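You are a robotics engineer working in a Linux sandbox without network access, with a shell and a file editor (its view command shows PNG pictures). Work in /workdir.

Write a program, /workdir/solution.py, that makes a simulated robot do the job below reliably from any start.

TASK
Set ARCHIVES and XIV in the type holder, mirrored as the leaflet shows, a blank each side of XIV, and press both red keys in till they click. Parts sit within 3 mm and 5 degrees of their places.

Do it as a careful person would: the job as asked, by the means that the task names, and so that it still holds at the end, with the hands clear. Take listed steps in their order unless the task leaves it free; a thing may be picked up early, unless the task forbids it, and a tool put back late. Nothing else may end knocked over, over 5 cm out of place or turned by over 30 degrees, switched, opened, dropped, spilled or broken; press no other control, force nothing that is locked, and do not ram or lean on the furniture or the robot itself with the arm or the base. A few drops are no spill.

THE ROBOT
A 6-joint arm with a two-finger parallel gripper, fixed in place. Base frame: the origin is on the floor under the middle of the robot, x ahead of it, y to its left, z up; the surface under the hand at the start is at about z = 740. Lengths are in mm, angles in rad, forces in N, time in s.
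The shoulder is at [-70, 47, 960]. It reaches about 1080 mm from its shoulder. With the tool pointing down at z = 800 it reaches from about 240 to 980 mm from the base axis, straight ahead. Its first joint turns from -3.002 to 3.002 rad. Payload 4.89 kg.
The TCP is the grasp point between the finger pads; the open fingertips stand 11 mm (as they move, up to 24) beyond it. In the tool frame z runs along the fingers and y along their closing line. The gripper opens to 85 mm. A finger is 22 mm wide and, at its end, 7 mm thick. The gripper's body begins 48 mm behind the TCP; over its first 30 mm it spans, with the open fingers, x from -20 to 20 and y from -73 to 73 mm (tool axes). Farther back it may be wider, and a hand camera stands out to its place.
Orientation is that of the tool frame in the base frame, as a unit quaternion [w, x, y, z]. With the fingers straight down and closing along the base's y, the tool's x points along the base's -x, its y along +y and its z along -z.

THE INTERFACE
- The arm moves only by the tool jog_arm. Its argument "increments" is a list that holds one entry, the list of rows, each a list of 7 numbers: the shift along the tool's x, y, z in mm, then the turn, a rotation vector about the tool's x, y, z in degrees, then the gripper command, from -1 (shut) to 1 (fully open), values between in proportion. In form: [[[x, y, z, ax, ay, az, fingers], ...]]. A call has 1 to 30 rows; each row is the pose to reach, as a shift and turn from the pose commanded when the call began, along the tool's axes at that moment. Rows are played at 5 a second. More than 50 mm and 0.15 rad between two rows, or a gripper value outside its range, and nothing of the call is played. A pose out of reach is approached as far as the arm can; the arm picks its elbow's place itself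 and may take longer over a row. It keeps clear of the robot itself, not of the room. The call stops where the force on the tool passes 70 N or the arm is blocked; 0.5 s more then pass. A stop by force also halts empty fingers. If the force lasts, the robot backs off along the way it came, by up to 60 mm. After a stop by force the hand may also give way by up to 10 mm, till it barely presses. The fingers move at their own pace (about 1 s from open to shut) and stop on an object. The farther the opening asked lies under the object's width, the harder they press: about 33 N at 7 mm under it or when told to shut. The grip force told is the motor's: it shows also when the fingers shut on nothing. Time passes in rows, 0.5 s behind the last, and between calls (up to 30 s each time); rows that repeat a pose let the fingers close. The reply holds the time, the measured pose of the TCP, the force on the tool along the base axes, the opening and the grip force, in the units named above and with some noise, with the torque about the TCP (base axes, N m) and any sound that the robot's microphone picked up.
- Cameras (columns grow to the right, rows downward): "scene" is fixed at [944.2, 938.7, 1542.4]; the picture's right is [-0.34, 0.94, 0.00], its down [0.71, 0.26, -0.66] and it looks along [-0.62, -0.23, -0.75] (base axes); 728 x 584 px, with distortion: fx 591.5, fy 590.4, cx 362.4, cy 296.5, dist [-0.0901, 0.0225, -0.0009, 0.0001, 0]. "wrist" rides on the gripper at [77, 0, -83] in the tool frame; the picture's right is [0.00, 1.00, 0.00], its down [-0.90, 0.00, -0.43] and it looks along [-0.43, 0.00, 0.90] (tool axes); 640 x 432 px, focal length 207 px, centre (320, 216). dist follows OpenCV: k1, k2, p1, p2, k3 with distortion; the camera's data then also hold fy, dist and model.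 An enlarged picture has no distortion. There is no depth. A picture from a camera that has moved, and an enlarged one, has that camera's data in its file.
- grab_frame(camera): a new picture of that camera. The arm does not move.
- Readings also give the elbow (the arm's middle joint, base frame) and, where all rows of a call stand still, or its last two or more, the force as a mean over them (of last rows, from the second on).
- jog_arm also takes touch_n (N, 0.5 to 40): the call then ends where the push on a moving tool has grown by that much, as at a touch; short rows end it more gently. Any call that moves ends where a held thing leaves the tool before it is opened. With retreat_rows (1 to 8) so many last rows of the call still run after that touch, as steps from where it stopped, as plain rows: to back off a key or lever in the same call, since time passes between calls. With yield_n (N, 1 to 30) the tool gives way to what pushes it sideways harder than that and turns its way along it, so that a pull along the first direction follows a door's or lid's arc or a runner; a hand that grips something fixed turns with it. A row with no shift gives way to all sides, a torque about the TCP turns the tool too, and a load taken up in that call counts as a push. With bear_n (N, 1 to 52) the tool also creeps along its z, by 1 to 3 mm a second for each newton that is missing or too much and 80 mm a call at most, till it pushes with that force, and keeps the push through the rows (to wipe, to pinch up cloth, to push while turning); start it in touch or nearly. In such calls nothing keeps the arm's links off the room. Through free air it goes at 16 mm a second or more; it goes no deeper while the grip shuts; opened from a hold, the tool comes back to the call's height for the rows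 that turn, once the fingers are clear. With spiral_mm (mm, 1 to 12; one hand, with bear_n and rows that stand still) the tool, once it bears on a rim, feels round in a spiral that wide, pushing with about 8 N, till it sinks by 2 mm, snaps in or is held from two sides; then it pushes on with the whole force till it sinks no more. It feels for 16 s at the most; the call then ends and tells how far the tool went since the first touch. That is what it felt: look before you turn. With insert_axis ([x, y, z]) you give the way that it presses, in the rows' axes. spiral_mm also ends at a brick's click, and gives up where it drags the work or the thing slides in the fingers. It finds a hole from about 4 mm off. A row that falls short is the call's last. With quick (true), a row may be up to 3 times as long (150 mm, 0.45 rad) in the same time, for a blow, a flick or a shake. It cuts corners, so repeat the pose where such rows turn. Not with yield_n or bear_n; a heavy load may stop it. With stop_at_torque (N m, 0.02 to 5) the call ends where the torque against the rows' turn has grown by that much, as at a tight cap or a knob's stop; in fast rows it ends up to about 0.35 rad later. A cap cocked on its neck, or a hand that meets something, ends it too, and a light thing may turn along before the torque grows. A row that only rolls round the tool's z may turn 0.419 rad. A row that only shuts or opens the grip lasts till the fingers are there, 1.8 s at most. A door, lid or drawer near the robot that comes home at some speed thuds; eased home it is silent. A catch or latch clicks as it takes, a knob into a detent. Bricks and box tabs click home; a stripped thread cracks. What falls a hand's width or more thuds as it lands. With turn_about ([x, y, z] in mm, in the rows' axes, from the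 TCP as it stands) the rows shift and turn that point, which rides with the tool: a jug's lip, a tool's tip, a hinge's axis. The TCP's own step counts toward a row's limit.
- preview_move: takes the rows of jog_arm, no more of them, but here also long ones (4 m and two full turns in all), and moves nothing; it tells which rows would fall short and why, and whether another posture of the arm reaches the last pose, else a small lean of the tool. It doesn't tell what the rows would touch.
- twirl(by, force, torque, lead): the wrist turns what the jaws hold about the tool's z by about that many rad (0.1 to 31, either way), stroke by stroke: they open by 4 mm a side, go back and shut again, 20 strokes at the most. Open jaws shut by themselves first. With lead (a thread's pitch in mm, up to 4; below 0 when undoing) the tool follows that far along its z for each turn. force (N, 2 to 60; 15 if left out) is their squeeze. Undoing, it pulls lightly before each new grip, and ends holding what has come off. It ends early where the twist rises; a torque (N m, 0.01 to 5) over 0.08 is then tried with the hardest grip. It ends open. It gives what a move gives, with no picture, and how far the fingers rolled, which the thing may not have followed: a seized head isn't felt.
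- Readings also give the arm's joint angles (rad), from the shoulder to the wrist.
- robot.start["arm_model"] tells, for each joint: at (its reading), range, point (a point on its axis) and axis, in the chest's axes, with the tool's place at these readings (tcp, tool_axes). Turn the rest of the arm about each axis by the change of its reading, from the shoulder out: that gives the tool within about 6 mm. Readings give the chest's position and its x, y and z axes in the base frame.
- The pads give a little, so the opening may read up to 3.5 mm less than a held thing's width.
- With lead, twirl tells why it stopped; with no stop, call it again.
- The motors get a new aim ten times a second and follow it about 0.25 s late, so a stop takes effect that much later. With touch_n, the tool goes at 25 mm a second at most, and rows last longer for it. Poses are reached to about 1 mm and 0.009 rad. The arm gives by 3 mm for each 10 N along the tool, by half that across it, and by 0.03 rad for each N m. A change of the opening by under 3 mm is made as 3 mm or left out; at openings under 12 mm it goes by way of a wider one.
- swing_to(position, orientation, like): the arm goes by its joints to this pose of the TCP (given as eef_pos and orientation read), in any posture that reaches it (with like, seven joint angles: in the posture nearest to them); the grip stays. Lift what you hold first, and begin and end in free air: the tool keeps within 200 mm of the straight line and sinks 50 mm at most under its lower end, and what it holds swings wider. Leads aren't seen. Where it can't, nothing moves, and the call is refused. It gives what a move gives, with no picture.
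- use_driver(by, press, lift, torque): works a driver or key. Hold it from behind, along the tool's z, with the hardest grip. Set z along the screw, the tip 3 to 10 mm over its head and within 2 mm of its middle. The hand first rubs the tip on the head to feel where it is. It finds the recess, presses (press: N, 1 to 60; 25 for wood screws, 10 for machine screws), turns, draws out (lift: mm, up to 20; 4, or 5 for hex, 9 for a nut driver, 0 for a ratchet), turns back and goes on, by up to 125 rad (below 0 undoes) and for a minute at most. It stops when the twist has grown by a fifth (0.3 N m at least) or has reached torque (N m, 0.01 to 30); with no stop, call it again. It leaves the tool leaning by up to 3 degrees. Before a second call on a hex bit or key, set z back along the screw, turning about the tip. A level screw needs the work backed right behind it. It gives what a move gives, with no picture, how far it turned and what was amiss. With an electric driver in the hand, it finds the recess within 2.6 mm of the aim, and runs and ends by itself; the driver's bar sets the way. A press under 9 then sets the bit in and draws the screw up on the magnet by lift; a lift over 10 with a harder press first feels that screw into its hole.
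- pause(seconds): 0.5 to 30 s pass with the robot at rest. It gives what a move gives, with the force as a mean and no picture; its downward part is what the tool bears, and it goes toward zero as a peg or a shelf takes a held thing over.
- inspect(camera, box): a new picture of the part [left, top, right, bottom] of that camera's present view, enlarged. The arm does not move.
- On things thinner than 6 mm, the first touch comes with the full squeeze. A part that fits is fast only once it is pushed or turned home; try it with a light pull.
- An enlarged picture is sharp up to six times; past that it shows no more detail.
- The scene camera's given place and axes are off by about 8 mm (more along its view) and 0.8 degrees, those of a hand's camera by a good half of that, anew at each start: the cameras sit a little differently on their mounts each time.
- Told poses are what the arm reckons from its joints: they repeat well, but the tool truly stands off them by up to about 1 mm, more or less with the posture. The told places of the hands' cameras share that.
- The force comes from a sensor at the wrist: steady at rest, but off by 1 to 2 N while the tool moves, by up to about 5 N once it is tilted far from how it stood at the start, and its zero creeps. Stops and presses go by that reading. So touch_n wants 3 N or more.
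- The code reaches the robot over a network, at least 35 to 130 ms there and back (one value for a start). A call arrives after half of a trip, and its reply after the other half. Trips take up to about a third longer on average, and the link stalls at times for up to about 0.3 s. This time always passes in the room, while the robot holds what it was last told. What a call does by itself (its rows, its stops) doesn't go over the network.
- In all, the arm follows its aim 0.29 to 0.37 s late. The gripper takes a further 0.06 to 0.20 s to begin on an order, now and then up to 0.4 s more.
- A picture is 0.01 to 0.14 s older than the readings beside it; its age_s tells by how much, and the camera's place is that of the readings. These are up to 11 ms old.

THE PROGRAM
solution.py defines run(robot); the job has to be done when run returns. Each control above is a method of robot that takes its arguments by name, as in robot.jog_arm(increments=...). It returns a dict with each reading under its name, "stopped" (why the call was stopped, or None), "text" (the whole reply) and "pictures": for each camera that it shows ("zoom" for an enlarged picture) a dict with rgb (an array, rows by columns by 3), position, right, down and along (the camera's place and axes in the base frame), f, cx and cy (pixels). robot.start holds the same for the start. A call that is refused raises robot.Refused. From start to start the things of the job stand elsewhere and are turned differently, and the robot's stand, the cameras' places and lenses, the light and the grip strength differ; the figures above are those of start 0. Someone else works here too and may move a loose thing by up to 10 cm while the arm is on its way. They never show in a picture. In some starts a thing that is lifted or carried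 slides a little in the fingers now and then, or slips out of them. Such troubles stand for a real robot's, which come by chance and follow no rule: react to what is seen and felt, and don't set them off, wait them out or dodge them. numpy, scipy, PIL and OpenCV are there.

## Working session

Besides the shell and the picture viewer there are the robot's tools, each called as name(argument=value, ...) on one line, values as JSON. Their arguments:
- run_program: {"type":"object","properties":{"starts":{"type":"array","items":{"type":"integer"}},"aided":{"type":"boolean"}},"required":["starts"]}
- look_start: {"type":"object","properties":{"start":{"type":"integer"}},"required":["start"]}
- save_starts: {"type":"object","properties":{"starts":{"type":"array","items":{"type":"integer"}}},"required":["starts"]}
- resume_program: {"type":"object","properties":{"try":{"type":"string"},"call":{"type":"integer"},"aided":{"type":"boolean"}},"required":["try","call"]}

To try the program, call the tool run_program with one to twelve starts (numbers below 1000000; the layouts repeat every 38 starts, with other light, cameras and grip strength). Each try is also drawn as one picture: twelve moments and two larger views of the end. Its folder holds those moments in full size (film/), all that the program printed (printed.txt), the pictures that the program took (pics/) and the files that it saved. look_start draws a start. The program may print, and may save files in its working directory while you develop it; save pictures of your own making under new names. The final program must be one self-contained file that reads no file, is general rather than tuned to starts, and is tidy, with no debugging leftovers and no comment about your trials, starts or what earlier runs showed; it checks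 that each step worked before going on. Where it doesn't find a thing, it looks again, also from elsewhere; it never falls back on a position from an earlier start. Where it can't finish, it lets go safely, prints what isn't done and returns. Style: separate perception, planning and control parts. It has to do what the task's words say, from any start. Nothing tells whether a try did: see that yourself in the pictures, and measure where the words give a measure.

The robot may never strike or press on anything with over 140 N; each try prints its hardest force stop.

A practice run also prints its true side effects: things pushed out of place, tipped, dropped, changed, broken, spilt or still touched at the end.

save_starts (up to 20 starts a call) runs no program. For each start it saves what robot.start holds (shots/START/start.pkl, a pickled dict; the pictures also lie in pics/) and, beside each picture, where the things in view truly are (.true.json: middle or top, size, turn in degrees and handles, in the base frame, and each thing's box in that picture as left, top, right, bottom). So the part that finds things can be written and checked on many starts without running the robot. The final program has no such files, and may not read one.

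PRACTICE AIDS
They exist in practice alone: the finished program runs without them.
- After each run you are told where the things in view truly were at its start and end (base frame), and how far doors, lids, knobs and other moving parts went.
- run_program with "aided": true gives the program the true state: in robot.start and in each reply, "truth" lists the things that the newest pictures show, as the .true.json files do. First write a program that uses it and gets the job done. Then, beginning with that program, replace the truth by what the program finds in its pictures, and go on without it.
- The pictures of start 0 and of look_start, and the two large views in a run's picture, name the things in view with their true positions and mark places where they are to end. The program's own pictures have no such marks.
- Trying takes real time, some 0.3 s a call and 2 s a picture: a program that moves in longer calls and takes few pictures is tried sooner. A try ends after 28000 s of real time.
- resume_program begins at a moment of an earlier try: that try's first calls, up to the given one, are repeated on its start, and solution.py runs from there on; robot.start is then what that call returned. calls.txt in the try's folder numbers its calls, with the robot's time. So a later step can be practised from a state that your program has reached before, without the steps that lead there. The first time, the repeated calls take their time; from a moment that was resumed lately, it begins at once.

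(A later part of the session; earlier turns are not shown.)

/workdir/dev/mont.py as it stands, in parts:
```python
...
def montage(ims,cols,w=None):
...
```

View /workdir/dev/m.png

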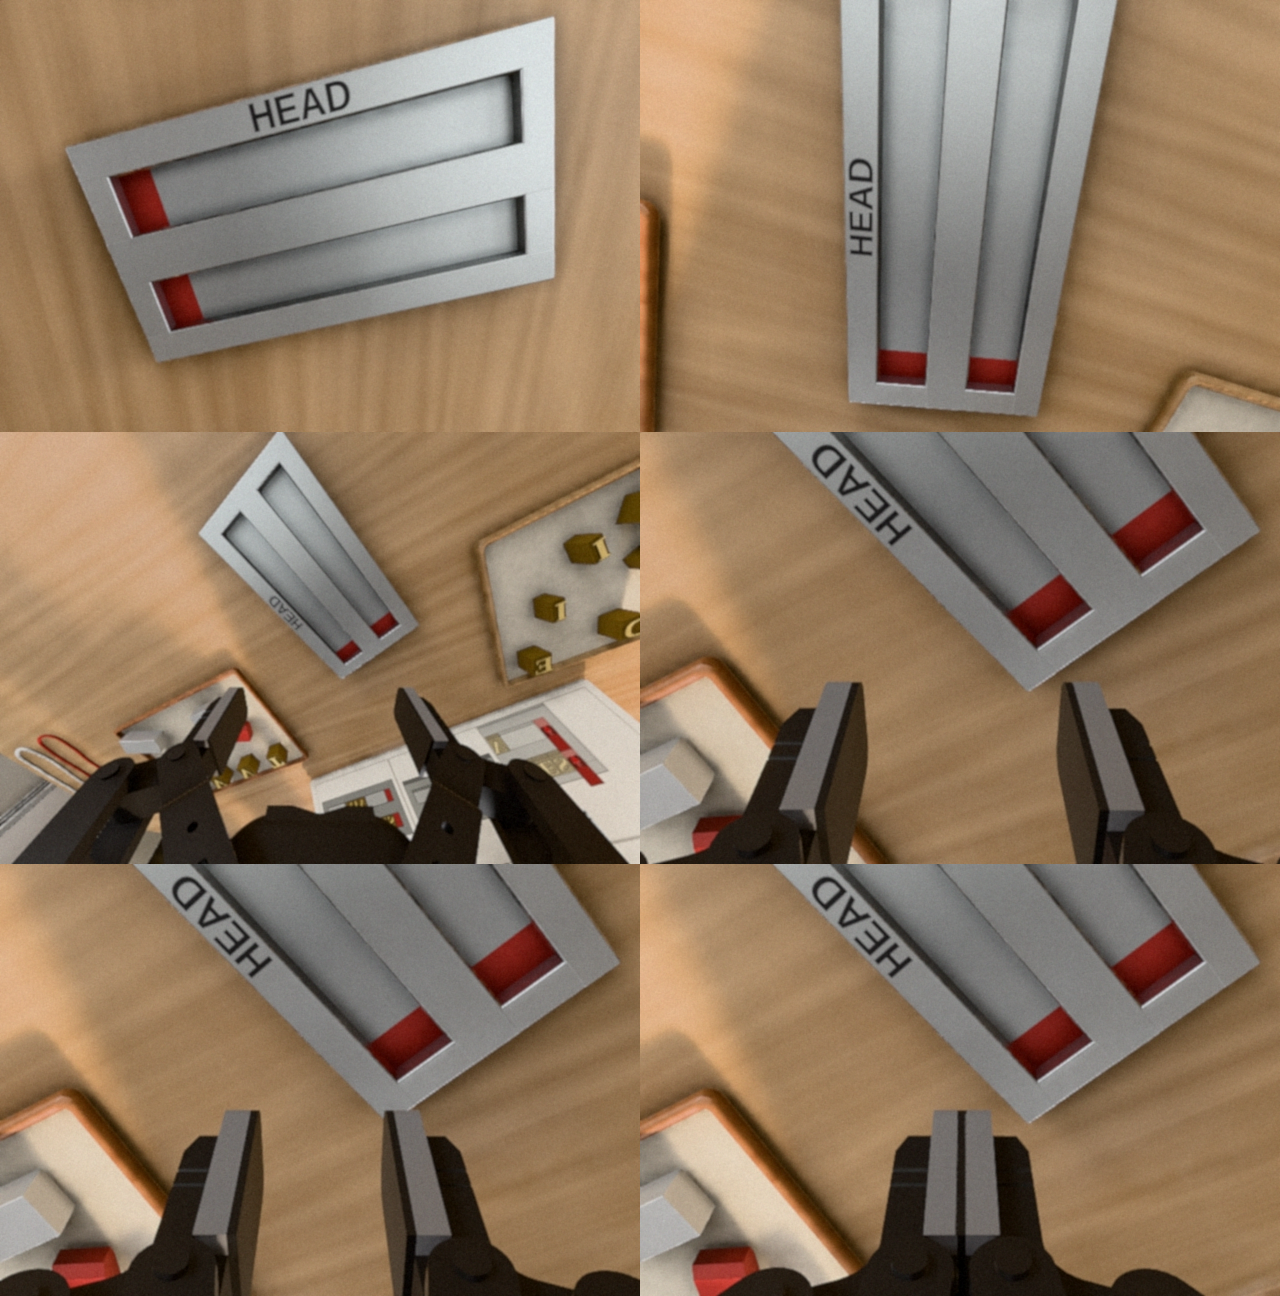

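```bash
cd /workdir; cat > dev/base.py <<'EOF'
import numpy as np, pickle, time
from scipy.spatial.transform import Rotation as Rot
def quatR(q): return Rot.from_quat([q[1],q[2],q[3],q[0]]).as_matrix()
def down(yaw,lean=0.0):
    x=np.array([np.cos(yaw),np.sin(yaw),0]);z=np.array([0,0,-1.0]);R=np.c_[x,np.cross(z,x),z]
    return R@Rot.from_rotvec([0,lean,0]).as_matrix()
B=np.array([60,0,960.])
def wrap(a): return (a+np.pi)%(2*np.pi)-np.pi
def ik(p,R):
    z=R[:,2]; W=p-242*z-B; r=np.hypot(*W[:2]); q1=np.arctan2(W[1],W[0])-np.arcsin(134/r)
    er=np.array([np.cos(q1),np.sin(q1),0]); el=np.array([-er[1],er[0],0])
    a=np.cross(z,el); a/=np.linalg.norm(a)
    W1=W-100*a; u,v=W1@er,W1[2]; c=(u*u+v*v-425**2-392**2)/(2*425*392)
    if c>1: return None
    q4=np.arccos(c); q2=np.arctan2(u,v)-np.arctan2(392*np.sin(q4),425+392*c)
    q7=np.arctan2(-R[:,0]@np.cross(z,-a),-R[:,0]@a)
    return np.array([q1,q2,q4,q2+q4+np.arctan2(a[2],a@er),np.arccos(z@el),q7])
class Arm:
    def __init__(s,robot):
        s.r=robot; s.last=robot.start; s.g=1.0; s.log=[]
    @property
    def p(s): return np.array(s.last['eef_pos'])
    @property
    def R(s): return quatR(s.last['orientation'])
    def rows(s,poses,hold=0,**kw):
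        p,R=s.p,s.R
        rows=[[*(R.T@(q-p)),*np.degrees(Rot.from_matrix(R.T@Q).as_rotvec()),s.g] for q,Q in poses]
        rows+=[rows[-1]]*hold
        s.last=s.r.jog_arm(increments=[[[float(x) for x in row] for row in rows]],**kw); return s.last
    def rel(s,d,n=1,**kw):
        return s.rows([(s.p+np.array(d,float)*k/n,s.R) for k in range(1,n+1)],**kw)
    def go(s,p,R=None,gap=None,step=40,hold=0,**kw):
        R=s.R if R is None else R; p=np.array(p,float); s.tp,s.tR=p,R
        if gap is not None: s.g=gap/42.5-1
        q=ik(p,R); assert q is not None and abs(q[5])<3.0,(p,q)
        p0,R0=s.p,s.R; q0=ik(p0,R0)
        roll=q[5]-q0[5]-(q[0]-q0[0])
        w=Rot.from_matrix(R@Rot.from_rotvec([0,0,-roll]).as_matrix()@R0.T).as_rotvec()
        n=max(1,int(np.ceil(max(np.linalg.norm(p-p0)/step,(abs(roll)+np.linalg.norm(w))/0.13))))
        P=[(p0+(p-p0)*k/n,Rot.from_rotvec(w*k/n).as_matrix()@R0@Rot.from_rotvec([0,0,roll*k/n]).as_matrix()) for k in range(1,n+1)]
        for i in range(0,n,22):
            r=s.rows(P[i:i+22],hold=hold if i+22>=n else 0,**kw)
            if r['stopped']: break
        return r
    def err(s): return (s.p-s.tp).round(2).tolist(), np.degrees(Rot.from_matrix(s.R@s.tR.T).as_rotvec()).round(2).tolist()
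    def rec(s,tag,p): s.log.append(dict(tag=tag,pic=p,read={k:v for k,v in s.last.items() if k!='pictures'})); return p
    def zoom(s,box,tag='',camera='wrist'):
        r=s.r.inspect(camera=camera,box=[int(round(b)) for b in box]); s.truth=r.get('truth'); return s.rec(tag,r['pictures']['zoom'])
    def frame(s,tag='',camera='wrist'):
        r=s.r.grab_frame(camera=camera); s.truth=r.get('truth'); return s.rec(tag,r['pictures'][camera])
    def look(s,P,half,tag=''):
        c=s.p+s.R@[77,0,-83]; q=s.R.T@(np.array(P)-c)
        x=q[1]; y=q@[-.903,0,-.43]; z=q@[-.43,0,.903]
        u,v=320+207*x/z,216+207*y/z; h=max(half*207/z,30)
        return s.zoom([max(0,u-h*1.48),max(0,v-h),min(640,u+h*1.48),min(432,v+h)],tag)
    def save(s): pickle.dump(s.log,open('log.pkl','wb'))
if __name__=='__main__':
    print(ik(np.array([371.4,723.4,887.3]),quatR([-0.002,0.859,0.512,0])),[0.993, 0.799, 1.103, 1.902, 1.567, 3.058])
    print(ik(np.array([102,508,1029.6]),quatR([0,0,1,0.001])))
EOF
python3 dev/base.py
cat > solution.py <<'EOF'
import sys; sys.path.insert(0,'/workdir/dev')
from base import *
def run(robot):
    a=Arm(robot); t0=time.time()
    H=np.array([392,766,758.])
    a.go([250,700,1000],down(np.pi))
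    for yaw,h,lean in ((np.pi,130,0),(np.pi*0.55,130,0),(np.pi*1.4,130,0),(np.pi*1.85,130,0),(np.pi*1.4,220,0),(np.pi*1.4,100,-0.35),(np.pi*1.4,100,0.3)):
        R=down(yaw,lean)
        a.go(H+[0,0,h]-R@[50,0,0]*[1,1,0],R); print(a.err(),a.last['joint angles'],ik(a.p,a.R).round(3))
        a.look(H,125,'holder')
    a.frame('wide'); print([ (t['name'],t.get('centre'),t.get('size'),t.get('yaw'),t.get('tilt')) for t in a.truth['things'] if 'letter' not in t['name']] if isinstance(a.truth,dict) else a.truth)
    R=down(np.radians(283))
    for d in (-70,0,70):
        a.go(H+[0,0,40]+R@[d-77,0,0],R); a.look(H+R@[d,0,0],58,'holderclose')
    a.go([330,740,880],down(np.pi*1.4))
    for d in ([.3,0,0],[.3,0,0],[.3,0,0],[0,.3,0],[0,.3,0],[0,.3,0],[0,-.3,0],[0,-.3,0],[0,0,-5],[0,0,-5],[0,0,-5],[0,0,5],[1,0,0],[-1,0,0],[0,0,0]):
        p=a.p; a.rel(d); print(d,(a.p-p).round(2),a.last['orientation'])
    a.go(a.p,gap=85)
    for n,P in dict(K=(195,638),K2=(67,637),B=(185,685),X=(54,575),V=(108,575),V2=(162,575),T=(216,575),E=(571,570),I=(590,630),I2=(623,675),C=(655,575),S=(679,641),R=(672,688),A=(720,575),H=(720,630),O=(720,685)).items():
        if n=='E': a.go([300,700,900]);a.go([520,660,900])
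        if n=='K': a.go([150,680,900])
        P=np.array([*P,768.])
        R=down(1.9) if P[0]<400 else down(1.2)
        p=P+[0,0,60 if P[0]<400 else 75]-R@[77,0,0]
        a.go(p,R); print(n,a.err(),a.last['stopped'],a.last['joint angles']); a.look(P,10,n)
    a.go([500,620,950]); a.frame('wide'); a.frame('scene','scene')
    print([ (t['name'],t.get('centre'),t.get('size'),t.get('yaw'),t.get('tilt')) for t in a.truth['things'] if 'letter' not in t['name']] if isinstance(a.truth,dict) else a.truth)
    a.save(); print(time.time()-t0)
EOF
```

```text
[ 0.99220952  0.79944367  1.10168343  1.90288388  1.56720282 -3.05879721] [0.993, 0.799, 1.103, 1.902, 1.567, 3.058]
[ 1.22196172  0.03772999  1.82624302  1.86585256  1.57011272 -1.22196236]
```

```bash
cd /workdir; sed -i 's/q7=np.arctan2(-R\[:,0\]@np.cross(z,-a),-R\[:,0\]@a)/q7=np.arctan2(-R[:,0]@np.cross(z,a),-R[:,0]@a)/' dev/base.py; python3 dev/base.py
```

```text
[0.99220952 0.79944367 1.10168343 1.90288388 1.56720282 3.05879721] [0.993, 0.799, 1.103, 1.902, 1.567, 3.058]
[1.22196172 0.03772999 1.82624302 1.86585256 1.57011272 1.22196236]
```

run_program(starts=[0], aided=true)

```text
start 0: the program crashed; ended at 21 s after 13 calls; force stops 0; side effects: none; picture: runs/006_start0/film.png
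truly, at the start (base frame, mm): type holder middle [392.0, 766.0, 749.0], turned 103.0 degrees; letter a type middle [720.0, 575.0, 757.0], turned 180.0 degrees; letter r type middle [672.0, 688.0, 757.0], turned -104.0 degrees; letter c type middle [655.0, 575.0, 757.0], turned 180.0 degrees; letter h type middle [720.0, 630.0, 757.0], turned 180.0 degrees; letter i type middle [623.0, 675.0, 757.0], turned 16.0 degrees; letter v type middle [162.0, 575.0, 757.0], turned 180.0 degrees; letter e type middle [571.0, 570.0, 757.0], turned -2.0 degrees; letter s type middle [679.0, 641.0, 757.0], turned -62.0 degrees; blank spacer middle [185.0, 685.0, 755.0], turned 180.0 degrees; letter x type middle [54.0, 575.0, 757.0], turned 180.0 degrees; letter i type middle [590.0, 630.0, 757.0], turned 180.0 degrees; letter v type middle [108.0, 575.0, 757.0], turned 180.0 degrees; blank spacer middle [57.0, 689.0, 755.0], turned -26.0 degrees; red locking key middle [195.0, 638.0, 753.0], turned 60.0 degrees; red locking key middle [67.0, 637.0, 753.0], turned -57.0 degrees
truly, at the end (base frame, mm): type holder middle [392.0, 766.0, 749.0], turned 103.0 degrees; letter a type middle [720.0, 575.0, 757.0], turned 180.0 degrees; letter r type middle [672.0, 688.0, 757.0], turned -104.0 degrees; letter c type middle [655.0, 575.0, 757.0], turned 180.0 degrees; letter h type middle [720.0, 630.0, 757.0], turned 180.0 degrees; letter i type middle [623.0, 675.0, 757.0], turned 16.0 degrees; letter v type middle [162.0, 575.0, 757.0], turned 180.0 degrees; letter e type middle [571.0, 570.0, 757.0], turned -2.0 degrees; letter s type middle [679.0, 641.0, 757.0], turned -62.0 degrees; letter i type middle [590.0, 630.0, 757.0], turned 180.0 degrees; letter v type middle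 [108.0, 575.0, 757.0], turned 180.0 degrees; blank spacer middle [57.0, 689.0, 755.0], turned -26.0 degrees; red locking key middle [195.0, 638.0, 753.0], turned 60.0 degrees; letter t type middle [216.0, 575.0, 757.0], turned 180.0 degrees; oak type tray middle [655.0, 630.0, 745.0], turned 180.0 degrees; cherry type tray middle [135.0, 630.0, 745.0], turned 180.0 degrees
([-0.1, 0.2, 0.1], [0.11, 0.11, -0.11]) [0.951, 1.0, 0.0, 0.723, 1.723, 1.569, 0.951] [0.95  1.001 0.722 1.723 1.568 0.952]
([0.18, -0.22, -0.3], [0.01, -0.16, 0.08]) [0.958, 0.815, 0.0, 1.073, 1.888, 1.573, 2.37] [0.959 0.814 1.075 1.89  1.573 2.371]
([-0.35, 0.25, 0.2], [0.07, -0.09, 0.18]) [1.016, 1.119, 0.0, 0.49, 1.611, 1.573, -0.241] [ 1.016  1.119  0.491  1.612  1.572 -0.244]
([0.35, 0.1, -0.2], [-0.17, 0.28, -0.07]) [1.059, 0.951, 0.0, 0.815, 1.761, 1.569, -1.609] [ 1.06   0.95   0.819  1.764  1.568 -1.609]
([-0.55, -0.05, -0.2], [0.13, -0.19, -0.3]) [1.016, 1.192, 0.0, 0.113, 1.309, 1.571, -0.236] [ 1.016  1.193  0.114  1.31   1.572 -0.235]
([0.09, -0.97, 1.4], [-0.26, 0.06, 0.15]) [0.988, 0.918, 0.0, 1.086, 2.337, 1.478, -0.257] [ 0.988  0.917  1.086  2.337  1.48  -0.256]
Traceback (most recent call last):
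  File "solution.py", line 9, in run
    a.go(H+[0,0,h]-R@[50,0,0]*[1,1,0],R); print(a.err(),a.last['joint angles'],ik(a.p,a.R).round(3))
    ~~~~^^^^^^^^^^^^^^^^^^^^^^^^^^^^^^^^
  File "/workdir/dev/base.py", line 35, in go
    q=ik(p,R); assert q is not None and abs(q[5])<3.0,(p,q)
                      ^^^^^^^^^^^^^^^^^^^^^^^^^^^^^^^
AssertionError: (array([406.76076052, 811.42894966, 858.        ]), None)
```

```bash
cd /workdir; sed -i 's/(np.pi\*1.4,220,0)/(np.pi*0.55,220,0)/; s/(np.pi\*1.4,100,0.3)/(np.pi*0.55,100,0.3)/; s/R=down(np.radians(283))/R=down(np.radians(103))/' solution.py; sed -i 's/a.go(\[330,740,880\],down(np.pi\*1.4))/a.go([330,740,880],down(np.pi))/' solution.py
python3 - <<'EOF'
import sys; sys.path.insert(0,'/workdir/dev')
from base import *
H=np.array([392,766,758.])
for yaw,h,lean in ((np.pi*0.55,220,0),(np.pi*0.55,100,0.3)):
    R=down(yaw,lean); print(ik(H+[0,0,h]-R@[50,0,0]*[1,1,0],R))
R=down(np.radians(103))
for d in (-70,0,70): print(ik(H+[0,0,40]+R@[d-77,0,0],R))
for P in ((571,570),(720,685),(720,575)):
    R=down(1.2); print(ik(np.array([*P,768+75.])-R@[77,0,0],R))
EOF
```

```text
[0.95822756 0.75961896 0.9343633  1.69398226 1.57079633 2.37194426]
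[0.8920538  0.75240766 1.35793479 2.31487288 1.34977    2.32854473]
[0.85387523 0.75558608 1.44016786 2.19575394 1.57079633 2.19777876]
[0.92877346 0.8637756  1.23081951 2.09459511 1.57079633 2.27267699]
[0.99449491 0.99574604 0.97088763 1.96663367 1.57079633 2.33839843]
[0.60651228 0.6398583  1.51430037 2.15415867 1.57079633 2.54810493]
[0.61750251 1.12217928 0.60055538 1.72273466 1.57079633 2.55909516]
[0.50575652 0.89336015 1.04643942 1.93979958 1.57079633 2.44734918]
```

run_program(starts=[0], aided=true)

```text
start 0: the program ran to its end; ended at 94 s after 79 calls; force stops 0; side effects: none; picture: runs/007_start0/film.png
truly, at the start (base frame, mm): type holder middle [392.0, 766.0, 749.0], turned 103.0 degrees; letter a type middle [720.0, 575.0, 757.0], turned 180.0 degrees; letter r type middle [672.0, 688.0, 757.0], turned -104.0 degrees; letter c type middle [655.0, 575.0, 757.0], turned 180.0 degrees; letter h type middle [720.0, 630.0, 757.0], turned 180.0 degrees; letter i type middle [623.0, 675.0, 757.0], turned 16.0 degrees; letter v type middle [162.0, 575.0, 757.0], turned 180.0 degrees; letter e type middle [571.0, 570.0, 757.0], turned -2.0 degrees; letter s type middle [679.0, 641.0, 757.0], turned -62.0 degrees; blank spacer middle [185.0, 685.0, 755.0], turned 180.0 degrees; letter x type middle [54.0, 575.0, 757.0], turned 180.0 degrees; letter i type middle [590.0, 630.0, 757.0], turned 180.0 degrees; letter v type middle [108.0, 575.0, 757.0], turned 180.0 degrees; blank spacer middle [57.0, 689.0, 755.0], turned -26.0 degrees; red locking key middle [195.0, 638.0, 753.0], turned 60.0 degrees; red locking key middle [67.0, 637.0, 753.0], turned -57.0 degrees
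truly, at the end (base frame, mm): type holder middle [392.0, 766.0, 749.0], turned 103.0 degrees; letter a type middle [720.0, 575.0, 757.0], turned 180.0 degrees; letter r type middle [672.0, 688.0, 757.0], turned -104.0 degrees; letter c type middle [655.0, 575.0, 757.0], turned 180.0 degrees; letter h type middle [720.0, 630.0, 757.0], turned 180.0 degrees; letter i type middle [623.0, 675.0, 757.0], turned 16.0 degrees; letter v type middle [162.0, 575.0, 757.0], turned 180.0 degrees; letter e type middle [571.0, 570.0, 757.0], turned -2.0 degrees; letter s type middle [679.0, 641.0, 757.0], turned -62.0 degrees; blank spacer middle [185.0, 685.0, 755.0], turned 180.0 degrees; letter x type middle [54.0, 575.0, 757.0], turned 180.0 degrees; letter i type middle [590.0, 630.0, 757.0], turned 180.0 degrees; letter v type middle [108.0, 575.0, 757.0], turned 180.0 degrees; blank spacer middle [57.0, 689.0, 755.0], turned -26.0 degrees; red locking key middle [195.0, 638.0, 753.0], turned 60.0 degrees; red locking key middle [67.0, 637.0, 753.0], turned -57.0 degrees
5]
H ([-0.4, 0.57, -0.8], [-0.29, 0.22, -0.2]) None [0.565, 0.997, 0.0, 0.848, 1.838, 1.573, 2.51]
O ([0.0, -0.13, 0.6], [0.32, -0.06, 0.21]) None [0.616, 1.117, 0.0, 0.609, 1.73, 1.567, 2.553]
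[{'name': 'type holder', 'centre': [392.0, 766.0, 749.0], 'size': [208.0, 107.0, 18.0], 'yaw': 103.0, 'tilt': 0, 'foot_top_z': [740.0, 758.0]}, {'name': 'letter a type', 'centre': [720.0, 575.0, 757.0], 'size': [23.0, 25.0, 23.0], 'yaw': 180.0, 'tilt': 0, 'foot_top_z': [745.0, 768.0]}, {'name': 'letter r type', 'centre': [672.0, 688.0, 757.0], 'size': [24.0, 25.0, 23.0], 'yaw': -104.0, 'tilt': 0, 'foot_top_z': [745.0, 768.0]}, {'name': 'letter c type', 'centre': [655.0, 575.0, 757.0], 'size': [20.0, 25.0, 23.0], 'yaw': 180.0, 'tilt': 0, 'foot_top_z': [745.0, 768.0]}, {'name': 'letter h type', 'centre': [720.0, 630.0, 757.0], 'size': [25.0, 25.0, 23.0], 'yaw': 180.0, 'tilt': 0, 'foot_top_z': [745.0, 768.0]}, {'name': 'letter i type', 'centre': [623.0, 675.0, 757.0], 'size': [12.0, 25.0, 23.0], 'yaw': 16.0, 'tilt': 0, 'foot_top_z': [745.0, 768.0]}, {'name': 'letter v type', 'centre': [162.0, 575.0, 757.0], 'size': [23.0, 25.0, 23.0], 'yaw': 180.0, 'tilt': 0, 'foot_top_z': [745.0, 768.0]}, {'name': 'letter e type', 'centre': [571.0, 570.0, 757.0], 'size': [20.0, 25.0, 23.0], 'yaw': -2.0, 'tilt': 0, 'foot_top_z': [745.0, 768.0]}, {'name': 'letter s type', 'centre': [679.0, 641.0, 757.0], 'size': [16.0, 25.0, 23.0], 'yaw': -62.0, 'tilt': 0, 'foot_top_z': [745.0, 768.0]}, {'name': 'blank spacer', 'centre': [185.0, 685.0, 755.0], 'size': [52.0, 25.0, 20.0], 'yaw': 180.0, 'tilt': 0, 'foot_top_z': [745.0, 764.0]}, {'name': 'letter x type', 'centre': [54.0, 575.0, 757.0], 'size': [23.0, 25.0, 23.0], 'yaw': 180.0, 'tilt': 0, 'foot_top_z': [745.0, 768.0]}, {'name': 'letter i type', 'centre': [590.0, 630.0, 757.0], 'size': [12.0, 25.0, 23.0], 'yaw': 180.0, 'tilt': 0, 'foot_top_z': [745.0, 768.0]}, {'name': 'letter v type', 'centre': [108.0, 575.0, 757.0], 'size': [23.0, 25.0, 23.0],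 'yaw': 180.0, 'tilt': 0, 'foot_top_z': [745.0, 768.0]}, {'name': 'blank spacer', 'centre': [57.0, 689.0, 755.0], 'size': [52.0, 25.0, 20.0], 'yaw': -26.0, 'tilt': 0, 'foot_top_z': [745.0, 764.0]}, {'name': 'red locking key', 'centre': [195.0, 638.0, 753.0], 'size': [15.0, 25.0, 28.0], 'yaw': 60.0, 'tilt': 90, 'foot_top_z': [745.0, 760.0]}, {'name': 'red locking key', 'centre': [67.0, 637.0, 753.0], 'size': [15.0, 25.0, 28.0], 'yaw': -57.0, 'tilt': 90, 'foot_top_z': [745.0, 760.0]}]
67.26593971252441
```

```bash
cd /workdir; cut -c1-110 runs/007_start0/printed.txt | sed -n 9,42p; ls runs/007_start0; python3 - <<'EOF'
import pickle,sys,cv2
sys.path.insert(0,'dev'); from mont import montage
L=pickle.load(open('runs/007_start0/log.pkl','rb'))
print([l['tag'] for l in L])
ims=[l['pic']['rgb'][:,:,::-1].copy() for l in L if l['tag'] in('K','K2','B','X','V','T','E','I','C','S','R','A','H','O','I2','V2')]
cv2.imwrite('dev/m.png',montage(ims,4,480))
EOF
```

```text
[0.3, 0, 0] [ 0.2  0.1 -0.2] [0.0, -0.003, 1.0, 0.004]
[0.3, 0, 0] [0. 0. 0.] [0.0, -0.003, 1.0, 0.004]
[0.3, 0, 0] [0. 0. 0.] [0.0, -0.003, 1.0, 0.004]
[0, 0.3, 0] [ 0.8  0.2 -0.1] [0.0, -0.003, 1.0, 0.003]
[0, 0.3, 0] [-0.2  0.1  0.2] [0.0, -0.003, 1.0, 0.004]
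[0, 0.3, 0] [-0.4  1.1 -0.2] [0.0, -0.003, 1.0, 0.003]
[0, -0.3, 0] [ 0.2 -0.1  0.2] [0.0, -0.003, 1.0, 0.004]
[0, -0.3, 0] [0. 0. 0.] [0.0, -0.003, 1.0, 0.004]
[0, 0, -5] [ 0.  -0.8 -5.2] [0.0, -0.003, 1.0, 0.003]
[0, 0, -5] [ 0.1 -0.1 -5.2] [0.0, -0.003, 1.0, 0.003]
[0, 0, -5] [ 0.1  0.2 -4.6] [0.0, -0.003, 1.0, 0.004]
[0, 0, 5] [-0.3 -0.4  5. ] [0.0, -0.003, 1.0, 0.004]
[1, 0, 0] [ 0.9  0.7 -0.1] [0.0, -0.003, 1.0, 0.004]
[-1, 0, 0] [-0.8 -0.6  0.1] [0.0, -0.003, 1.0, 0.004]
[0, 0, 0] [ 0.   0.  -0.1] [0.0, -0.003, 1.0, 0.004]
K ([-0.09, -0.33, -0.1], [-0.24, 0.45, -0.06]) None [1.063, 0.461, 0.0, 1.871, 2.323, 1.567, 2.306]
K2 ([0.01, 0.07, -0.6], [-0.16, -0.03, 0.1]) None [1.276, 0.421, 0.0, 1.939, 2.358, 1.574, 2.517]
B ([0.81, -0.53, 0.2], [0.16, 0.03, 0.1]) None [1.115, 0.538, 0.0, 1.744, 2.281, 1.569, 2.354]
X ([-0.99, 0.27, -0.5], [0.24, -0.45, -0.47]) None [1.269, 0.304, 0.0, 2.124, 2.431, 1.578, 2.519]
V ([0.21, 0.77, -0.2], [-0.21, 0.29, 0.1]) None [1.159, 0.314, 0.0, 2.103, 2.414, 1.567, 2.4]
V2 ([-0.19, -0.33, 0.6], [-0.19, 0.13, 0.1]) None [1.061, 0.33, 0.0, 2.077, 2.403, 1.569, 2.302]
T ([0.11, 0.57, 0.0], [0.05, -0.32, 0.1]) None [0.974, 0.361, 0.0, 2.033, 2.398, 1.574, 2.213]
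E ([0.1, -0.23, -0.4], [0.19, -0.28, -0.1]) None [0.606, 0.637, 0.0, 1.522, 2.166, 1.571, 2.552]
I ([-0.4, 0.57, 0.3], [-0.13, 0.19, -0.1]) None [0.66, 0.761, 0.0, 1.293, 2.049, 1.571, 2.602]
I2 ([0.1, -0.33, 0.1], [-0.13, 0.19, -0.1]) None [0.677, 0.89, 0.0, 1.051, 1.937, 1.571, 2.621]
C ([0.4, 0.07, 0.0], [0.35, -0.31, 0.31]) None [0.548, 0.771, 0.0, 1.278, 2.058, 1.569, 2.482]
S ([-0.3, 0.07, -0.9], [-0.29, 0.22, -0.2]) None [0.604, 0.93, 0.0, 0.976, 1.901, 1.573, 2.546]
R ([0.2, -0.13, 0.0], [-0.12, -0.22, 0.31]) None [0.654, 1.009, 0.0, 0.826, 1.836, 1.574, 2.59]
A ([-0.3, -0.53, -0.1], [0.06, -0.09, -0.2]) None [0.506, 0.892, 0.0, 1.052, 1.946, 1.573, 2.45]
H ([-0.4, 0.57, -0.8], [-0.29, 0.22, -0.2]) None [0.565, 0.997, 0.0, 0.848, 1.838, 1.573, 2.51]
O ([0.0, -0.13, 0.6], [0.32, -0.06, 0.21]) None [0.616, 1.117, 0.0, 0.609, 1.73, 1.567, 2.553]
[{'name': 'type holder', 'centre': [392.0, 766.0, 749.0], 'size': [208.0, 107.0, 18.0], 'yaw': 103.0, 'tilt': 
67.26593971252441
calls.txt
film
film.png
log.pkl
pics
printed.txt
solution.py
['holder', 'holder', 'holder', 'holder', 'holder', 'holder', 'holder', 'wide', 'holderclose', 'holderclose', 'holderclose', 'K', 'K2', 'B', 'X', 'V', 'V2', 'T', 'E', 'I', 'I2', 'C', 'S', 'R', 'A', 'H', 'O', 'wide', 'scene']
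```

View /workdir/dev/m.png

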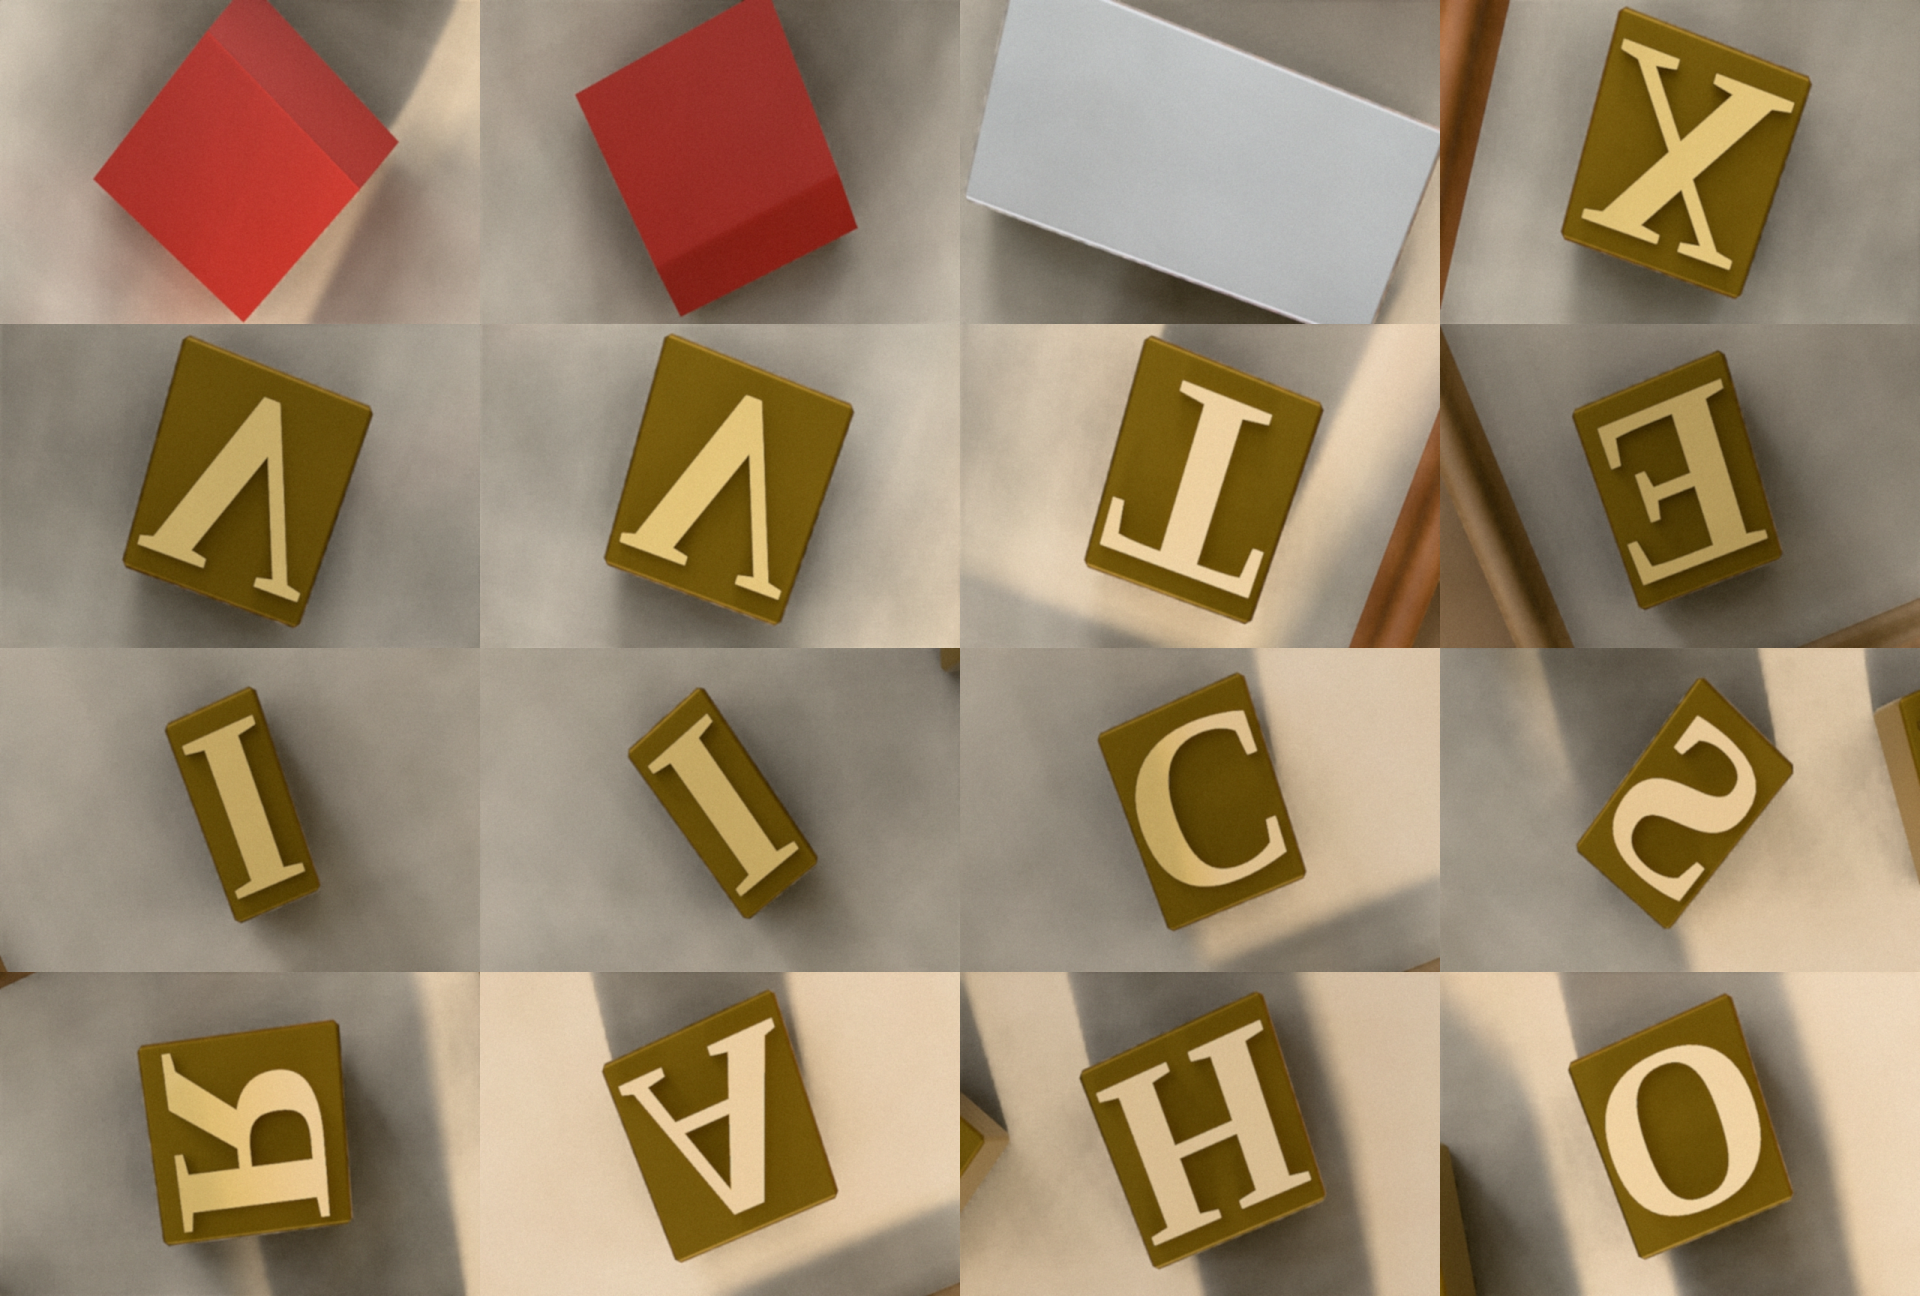

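```bash
cd /workdir; fc-list 2>/dev/null | grep -i serif | head; find / -iname "*DejaVuSerif*" 2>/dev/null | head -5; python3 - <<'EOF'
import pickle,sys,cv2
sys.path.insert(0,'dev'); from mont import montage
L=pickle.load(open('runs/007_start0/log.pkl','rb'))
ims=[L[i]['pic']['rgb'][:,:,::-1].copy() for i in (8,10,2,5)]
cv2.imwrite('dev/m.png',montage(ims,2,640))
EOF
```

```text
(no output)
```

View /workdir/dev/m.png

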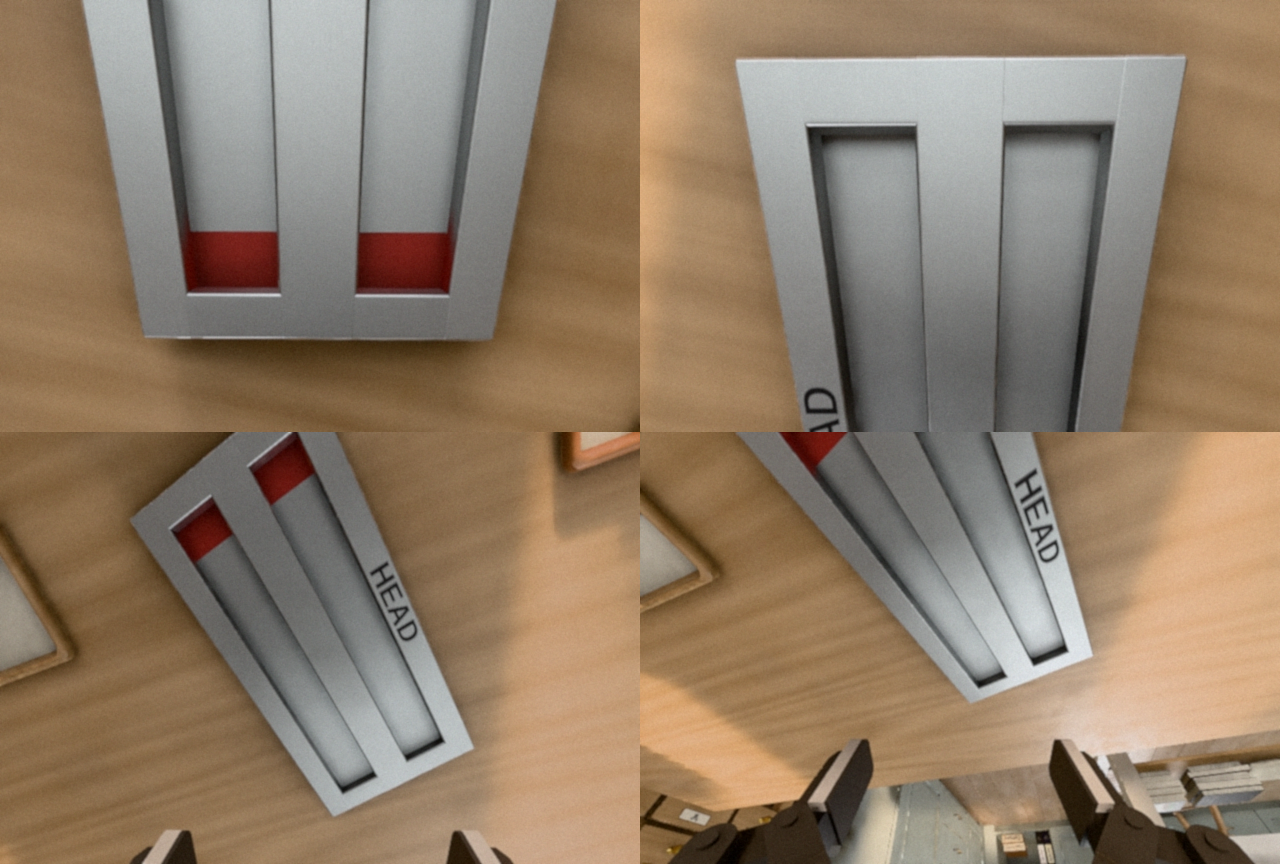

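```bash
cd /workdir; cat > dev/meas.py <<'EOF'
import pickle,sys,cv2,numpy as np
sys.path.insert(0,'dev'); from mont import montage
from scipy.optimize import least_squares
from scipy.spatial.transform import Rotation as Rot
from scipy import ndimage as ndi
L=pickle.load(open('runs/007_start0/log.pkl','rb'))
def cam(p,he):
    R=np.c_[p['right'],p['down'],p['along']]; U,_,V=np.linalg.svd(R); R=U@V
    return p['position']+R@he[:3], R@Rot.from_rotvec(he[3:6]).as_matrix()
def proj(p,he,P):
    c,R=cam(p,he); q=(P-c)@R; f=p['f']*(1+he[6]); return q[...,:2]/q[...,2:]*f+[p['cx'],p['cy']]
def rect(x0,x1,y0,y1,z): 
    c=[(x0,y0,z),(x1,y0,z),(x1,y1,z),(x0,y1,z)]; return [(c[i],c[(i+1)%4]) for i in range(4)]
def segs(d):
    LX,LY,x0,x1,w,yc=d
    return np.array(rect(-LX/2,LX/2,-LY/2,LY/2,0)+rect(x0,x1,yc-w/2,yc+w/2,0)+rect(x0,x1,-yc-w/2,-yc+w/2,0),float)
def pts(x):
    S=segs(x[11:17]); P=[];T=[]
    for k,(a,b) in enumerate(S):
        n=40 if k%2==0 else (20 if k<4 else 8)
        t=(np.arange(n)+1)/(n+1); P.append(a+(b-a)*t[:,None]); T.append(np.tile((b-a)/np.linalg.norm(b-a),(n,1)))
    R=Rot.from_euler('z',x[10]).as_matrix()
    return np.vstack(P)@R.T+x[7:10],np.vstack(T)@R.T
def search(p,he,P,T,reach):
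    img=p.setdefault('lab',cv2.GaussianBlur(cv2.cvtColor(p['rgb'].astype(np.float32)/255,cv2.COLOR_RGB2Lab),(0,0),0.7)*np.float32([1,2,2]))
    u=proj(p,he,P); t=proj(p,he,P+T)-u; t/=np.linalg.norm(t,axis=1)[:,None]; n=np.c_[-t[:,1],t[:,0]]
    s=np.arange(-reach,reach+.01,.25)
    g=0
    for k in(-2,-1,0,1,2):
        q=(u+k*t)[:,None]+s[None,:,None]*n[:,None]-0.5
        g=g+cv2.remap(img,q[...,0].astype(np.float32),q[...,1].astype(np.float32),cv2.INTER_CUBIC)/5
    g=np.linalg.norm(ndi.gaussian_filter1d(g,2,axis=1,order=1),axis=2)*4
    i=(g*np.exp(-.5*(s/reach)**2)).argmax(1); ok=(u[:,0]>5)&(u[:,0]<635)&(u[:,1]>5)&(u[:,1]<427)&(i>0)&(i<len(s)-1)&(g.max(1)>2)
    return u+s[i][:,None]*n,n,ok
if __name__=='__main__':
    V=[l['pic'] for l in L if l['tag'].startswith('holder')]
    x=np.r_[0,0,0,0,0,0,0,392,766,758,np.radians(103),208,107,-90,90,27,24]
    for reach in (10,8,5,4,3,2.5,2,2):
        P,T=pts(x); M=[search(p,x[:7],P,T,reach) for p in V]
        def res(x):
            P,_=pts(x)
            return np.concatenate([(((proj(p,x[:7],P)-u)*n).sum(1))[ok] for p,(u,n,ok) in zip(V,M)]+[[(x[11]-208)*3,(x[12]-107)*3, x[6]*1e4]])
        x=least_squares(res,x,loss='cauchy',f_scale=reach/5,x_scale='jac').x
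        print(reach,np.median(abs(res(x))).round(2),x[:3].round(2),np.degrees(x[3:6]).round(2),x[6].round(4),x[7:10].round(2),np.degrees(x[10]).round(2),x[11:].round(2))
    np.save('dev/he0.npy',x)
    out=[]
    for p in V[7:10]:
        gx,gy=np.meshgrid(np.arange(-110,110,.25)+.125,np.arange(58,-58,-.25)-.125)
        P=np.stack([gx,gy,0*gx],-1)@Rot.from_euler('z',x[10]).as_matrix().T+x[7:10]
        u=(proj(p,x[:7],P)-.5).astype(np.float32); out.append(cv2.remap(p['rgb'][:,:,::-1],u[...,0],u[...,1],cv2.INTER_CUBIC))
    cv2.imwrite('dev/m.png',montage(out,1))
EOF
python3 dev/meas.py
```

```text
10 0.33 [ 0.13 -1.46 -0.15] [-0.19 -0.36  0.03] 0.0001 [391.86 767.51 757.57] 102.74 [207.61 106.51 -89.71  90.29  27.53  24.42]
8 0.33 [ 0.12 -1.47 -0.19] [-0.2  -0.36  0.04] 0.0001 [391.86 767.55 757.63] 102.74 [207.58 106.48 -89.7   90.29  27.54  24.42]
5 0.27 [ 0.13 -1.44 -0.09] [-0.18 -0.36  0.04] 0.0001 [391.85 767.59 757.6 ] 102.73 [207.64 106.46 -89.69  90.22  27.54  24.41]
4 0.25 [ 0.13 -1.43  0.01] [-0.17 -0.37  0.04] 0.0 [391.85 767.63 757.54] 102.74 [207.75 106.45 -89.7   90.17  27.54  24.4 ]
3 0.25 [ 0.14 -1.4   0.12] [-0.16 -0.36  0.04] 0.0 [391.85 767.64 757.53] 102.74 [207.75 106.4  -89.65  90.11  27.53  24.38]
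2.5 0.25 [ 0.14 -1.4   0.15] [-0.16 -0.37  0.04] 0.0 [391.85 767.63 757.56] 102.74 [207.69 106.37 -89.6   90.09  27.52  24.37]
2 0.22 [ 0.14 -1.27 -0.22] [-0.12 -0.36  0.03] 0.0032 [391.86 767.59 757.72] 102.75 [207.46 106.23 -89.41  90.06  27.48  24.33]
2 0.24 [ 0.14 -1.25 -0.38] [-0.11 -0.36  0.03] 0.0043 [391.87 767.57 757.75] 102.75 [207.37 106.2  -89.37  90.07  27.46  24.33]
```

```bash
cd /workdir; cat > dev/meas2.py <<'EOF'
from meas import *
import json
j=json.load(open('runs/003_start0/pics/001_zoom.json')); j={k:np.array(v) for k,v in j.items()}
uv=np.array([[42,333],[335,27],[510,252],[323,565]],float)
def corners(x):
    cx,cy,yaw,w,h,tilt=x
    R=Rot.from_euler('z',yaw).as_matrix()
    return np.array([[-w/2,h*np.cos(tilt),h*np.sin(tilt)],[w/2,h*np.cos(tilt),h*np.sin(tilt)],[w/2,0,0],[-w/2,0,0]])@R.T+[cx,cy,741]
r=least_squares(lambda x:(proj(j,np.zeros(7),corners(x))-uv).ravel(),[430,470,np.pi,400,300,1.0])
print(r.x.round(2),np.degrees(r.x[[2,5]]),r.fun.round(1)); print(corners(r.x).round())
he=np.load('dev/he0.npy')[:7]
truth=dict(X=(54,575,180),V=(108,575,180),V2=(162,575,180),T=(216,575,180),E=(571,570,-2),I=(590,630,180),I2=(623,675,16),C=(655,575,180),S=(679,641,-62),R=(672,688,-104),A=(720,575,180),H=(720,630,180),O=(720,685,180))
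out=[]
for l in L:
    if l['tag'] in truth:
        x,y,a=truth[l['tag']]; p=l['pic']
        gx,gy=np.meshgrid(np.arange(-16,16,.1)+.05,np.arange(16,-16,-.1)-.05)
        P=np.stack([gx,gy,0*gx],-1)@Rot.from_euler('z',a,degrees=True).as_matrix().T+[x,y+1,768]
        u=(proj(p,he,P)-.5).astype(np.float32); out.append(cv2.remap(p['rgb'][:,:,::-1],u[...,0],u[...,1],cv2.INTER_CUBIC))
cv2.imwrite('dev/m.png',montage(out,5,256))
W=[l['pic']['rgb'][:,:,::-1] for l in L if l['tag'] in('wide',)]
cv2.imwrite('dev/m2.png',montage(W,2))
EOF
python3 dev/meas2.py
```

```text
[443.08 498.1    3.19 414.06 301.89   1.05] [182.727082    59.95727336] [-0.1 -0.4  0.2  0.4 -0.3 -0.4  0.2  0.4]
[[ 657.  357. 1002.]
 [ 243.  337. 1002.]
 [ 236.  488.  741.]
 [ 650.  508.  741.]]
```

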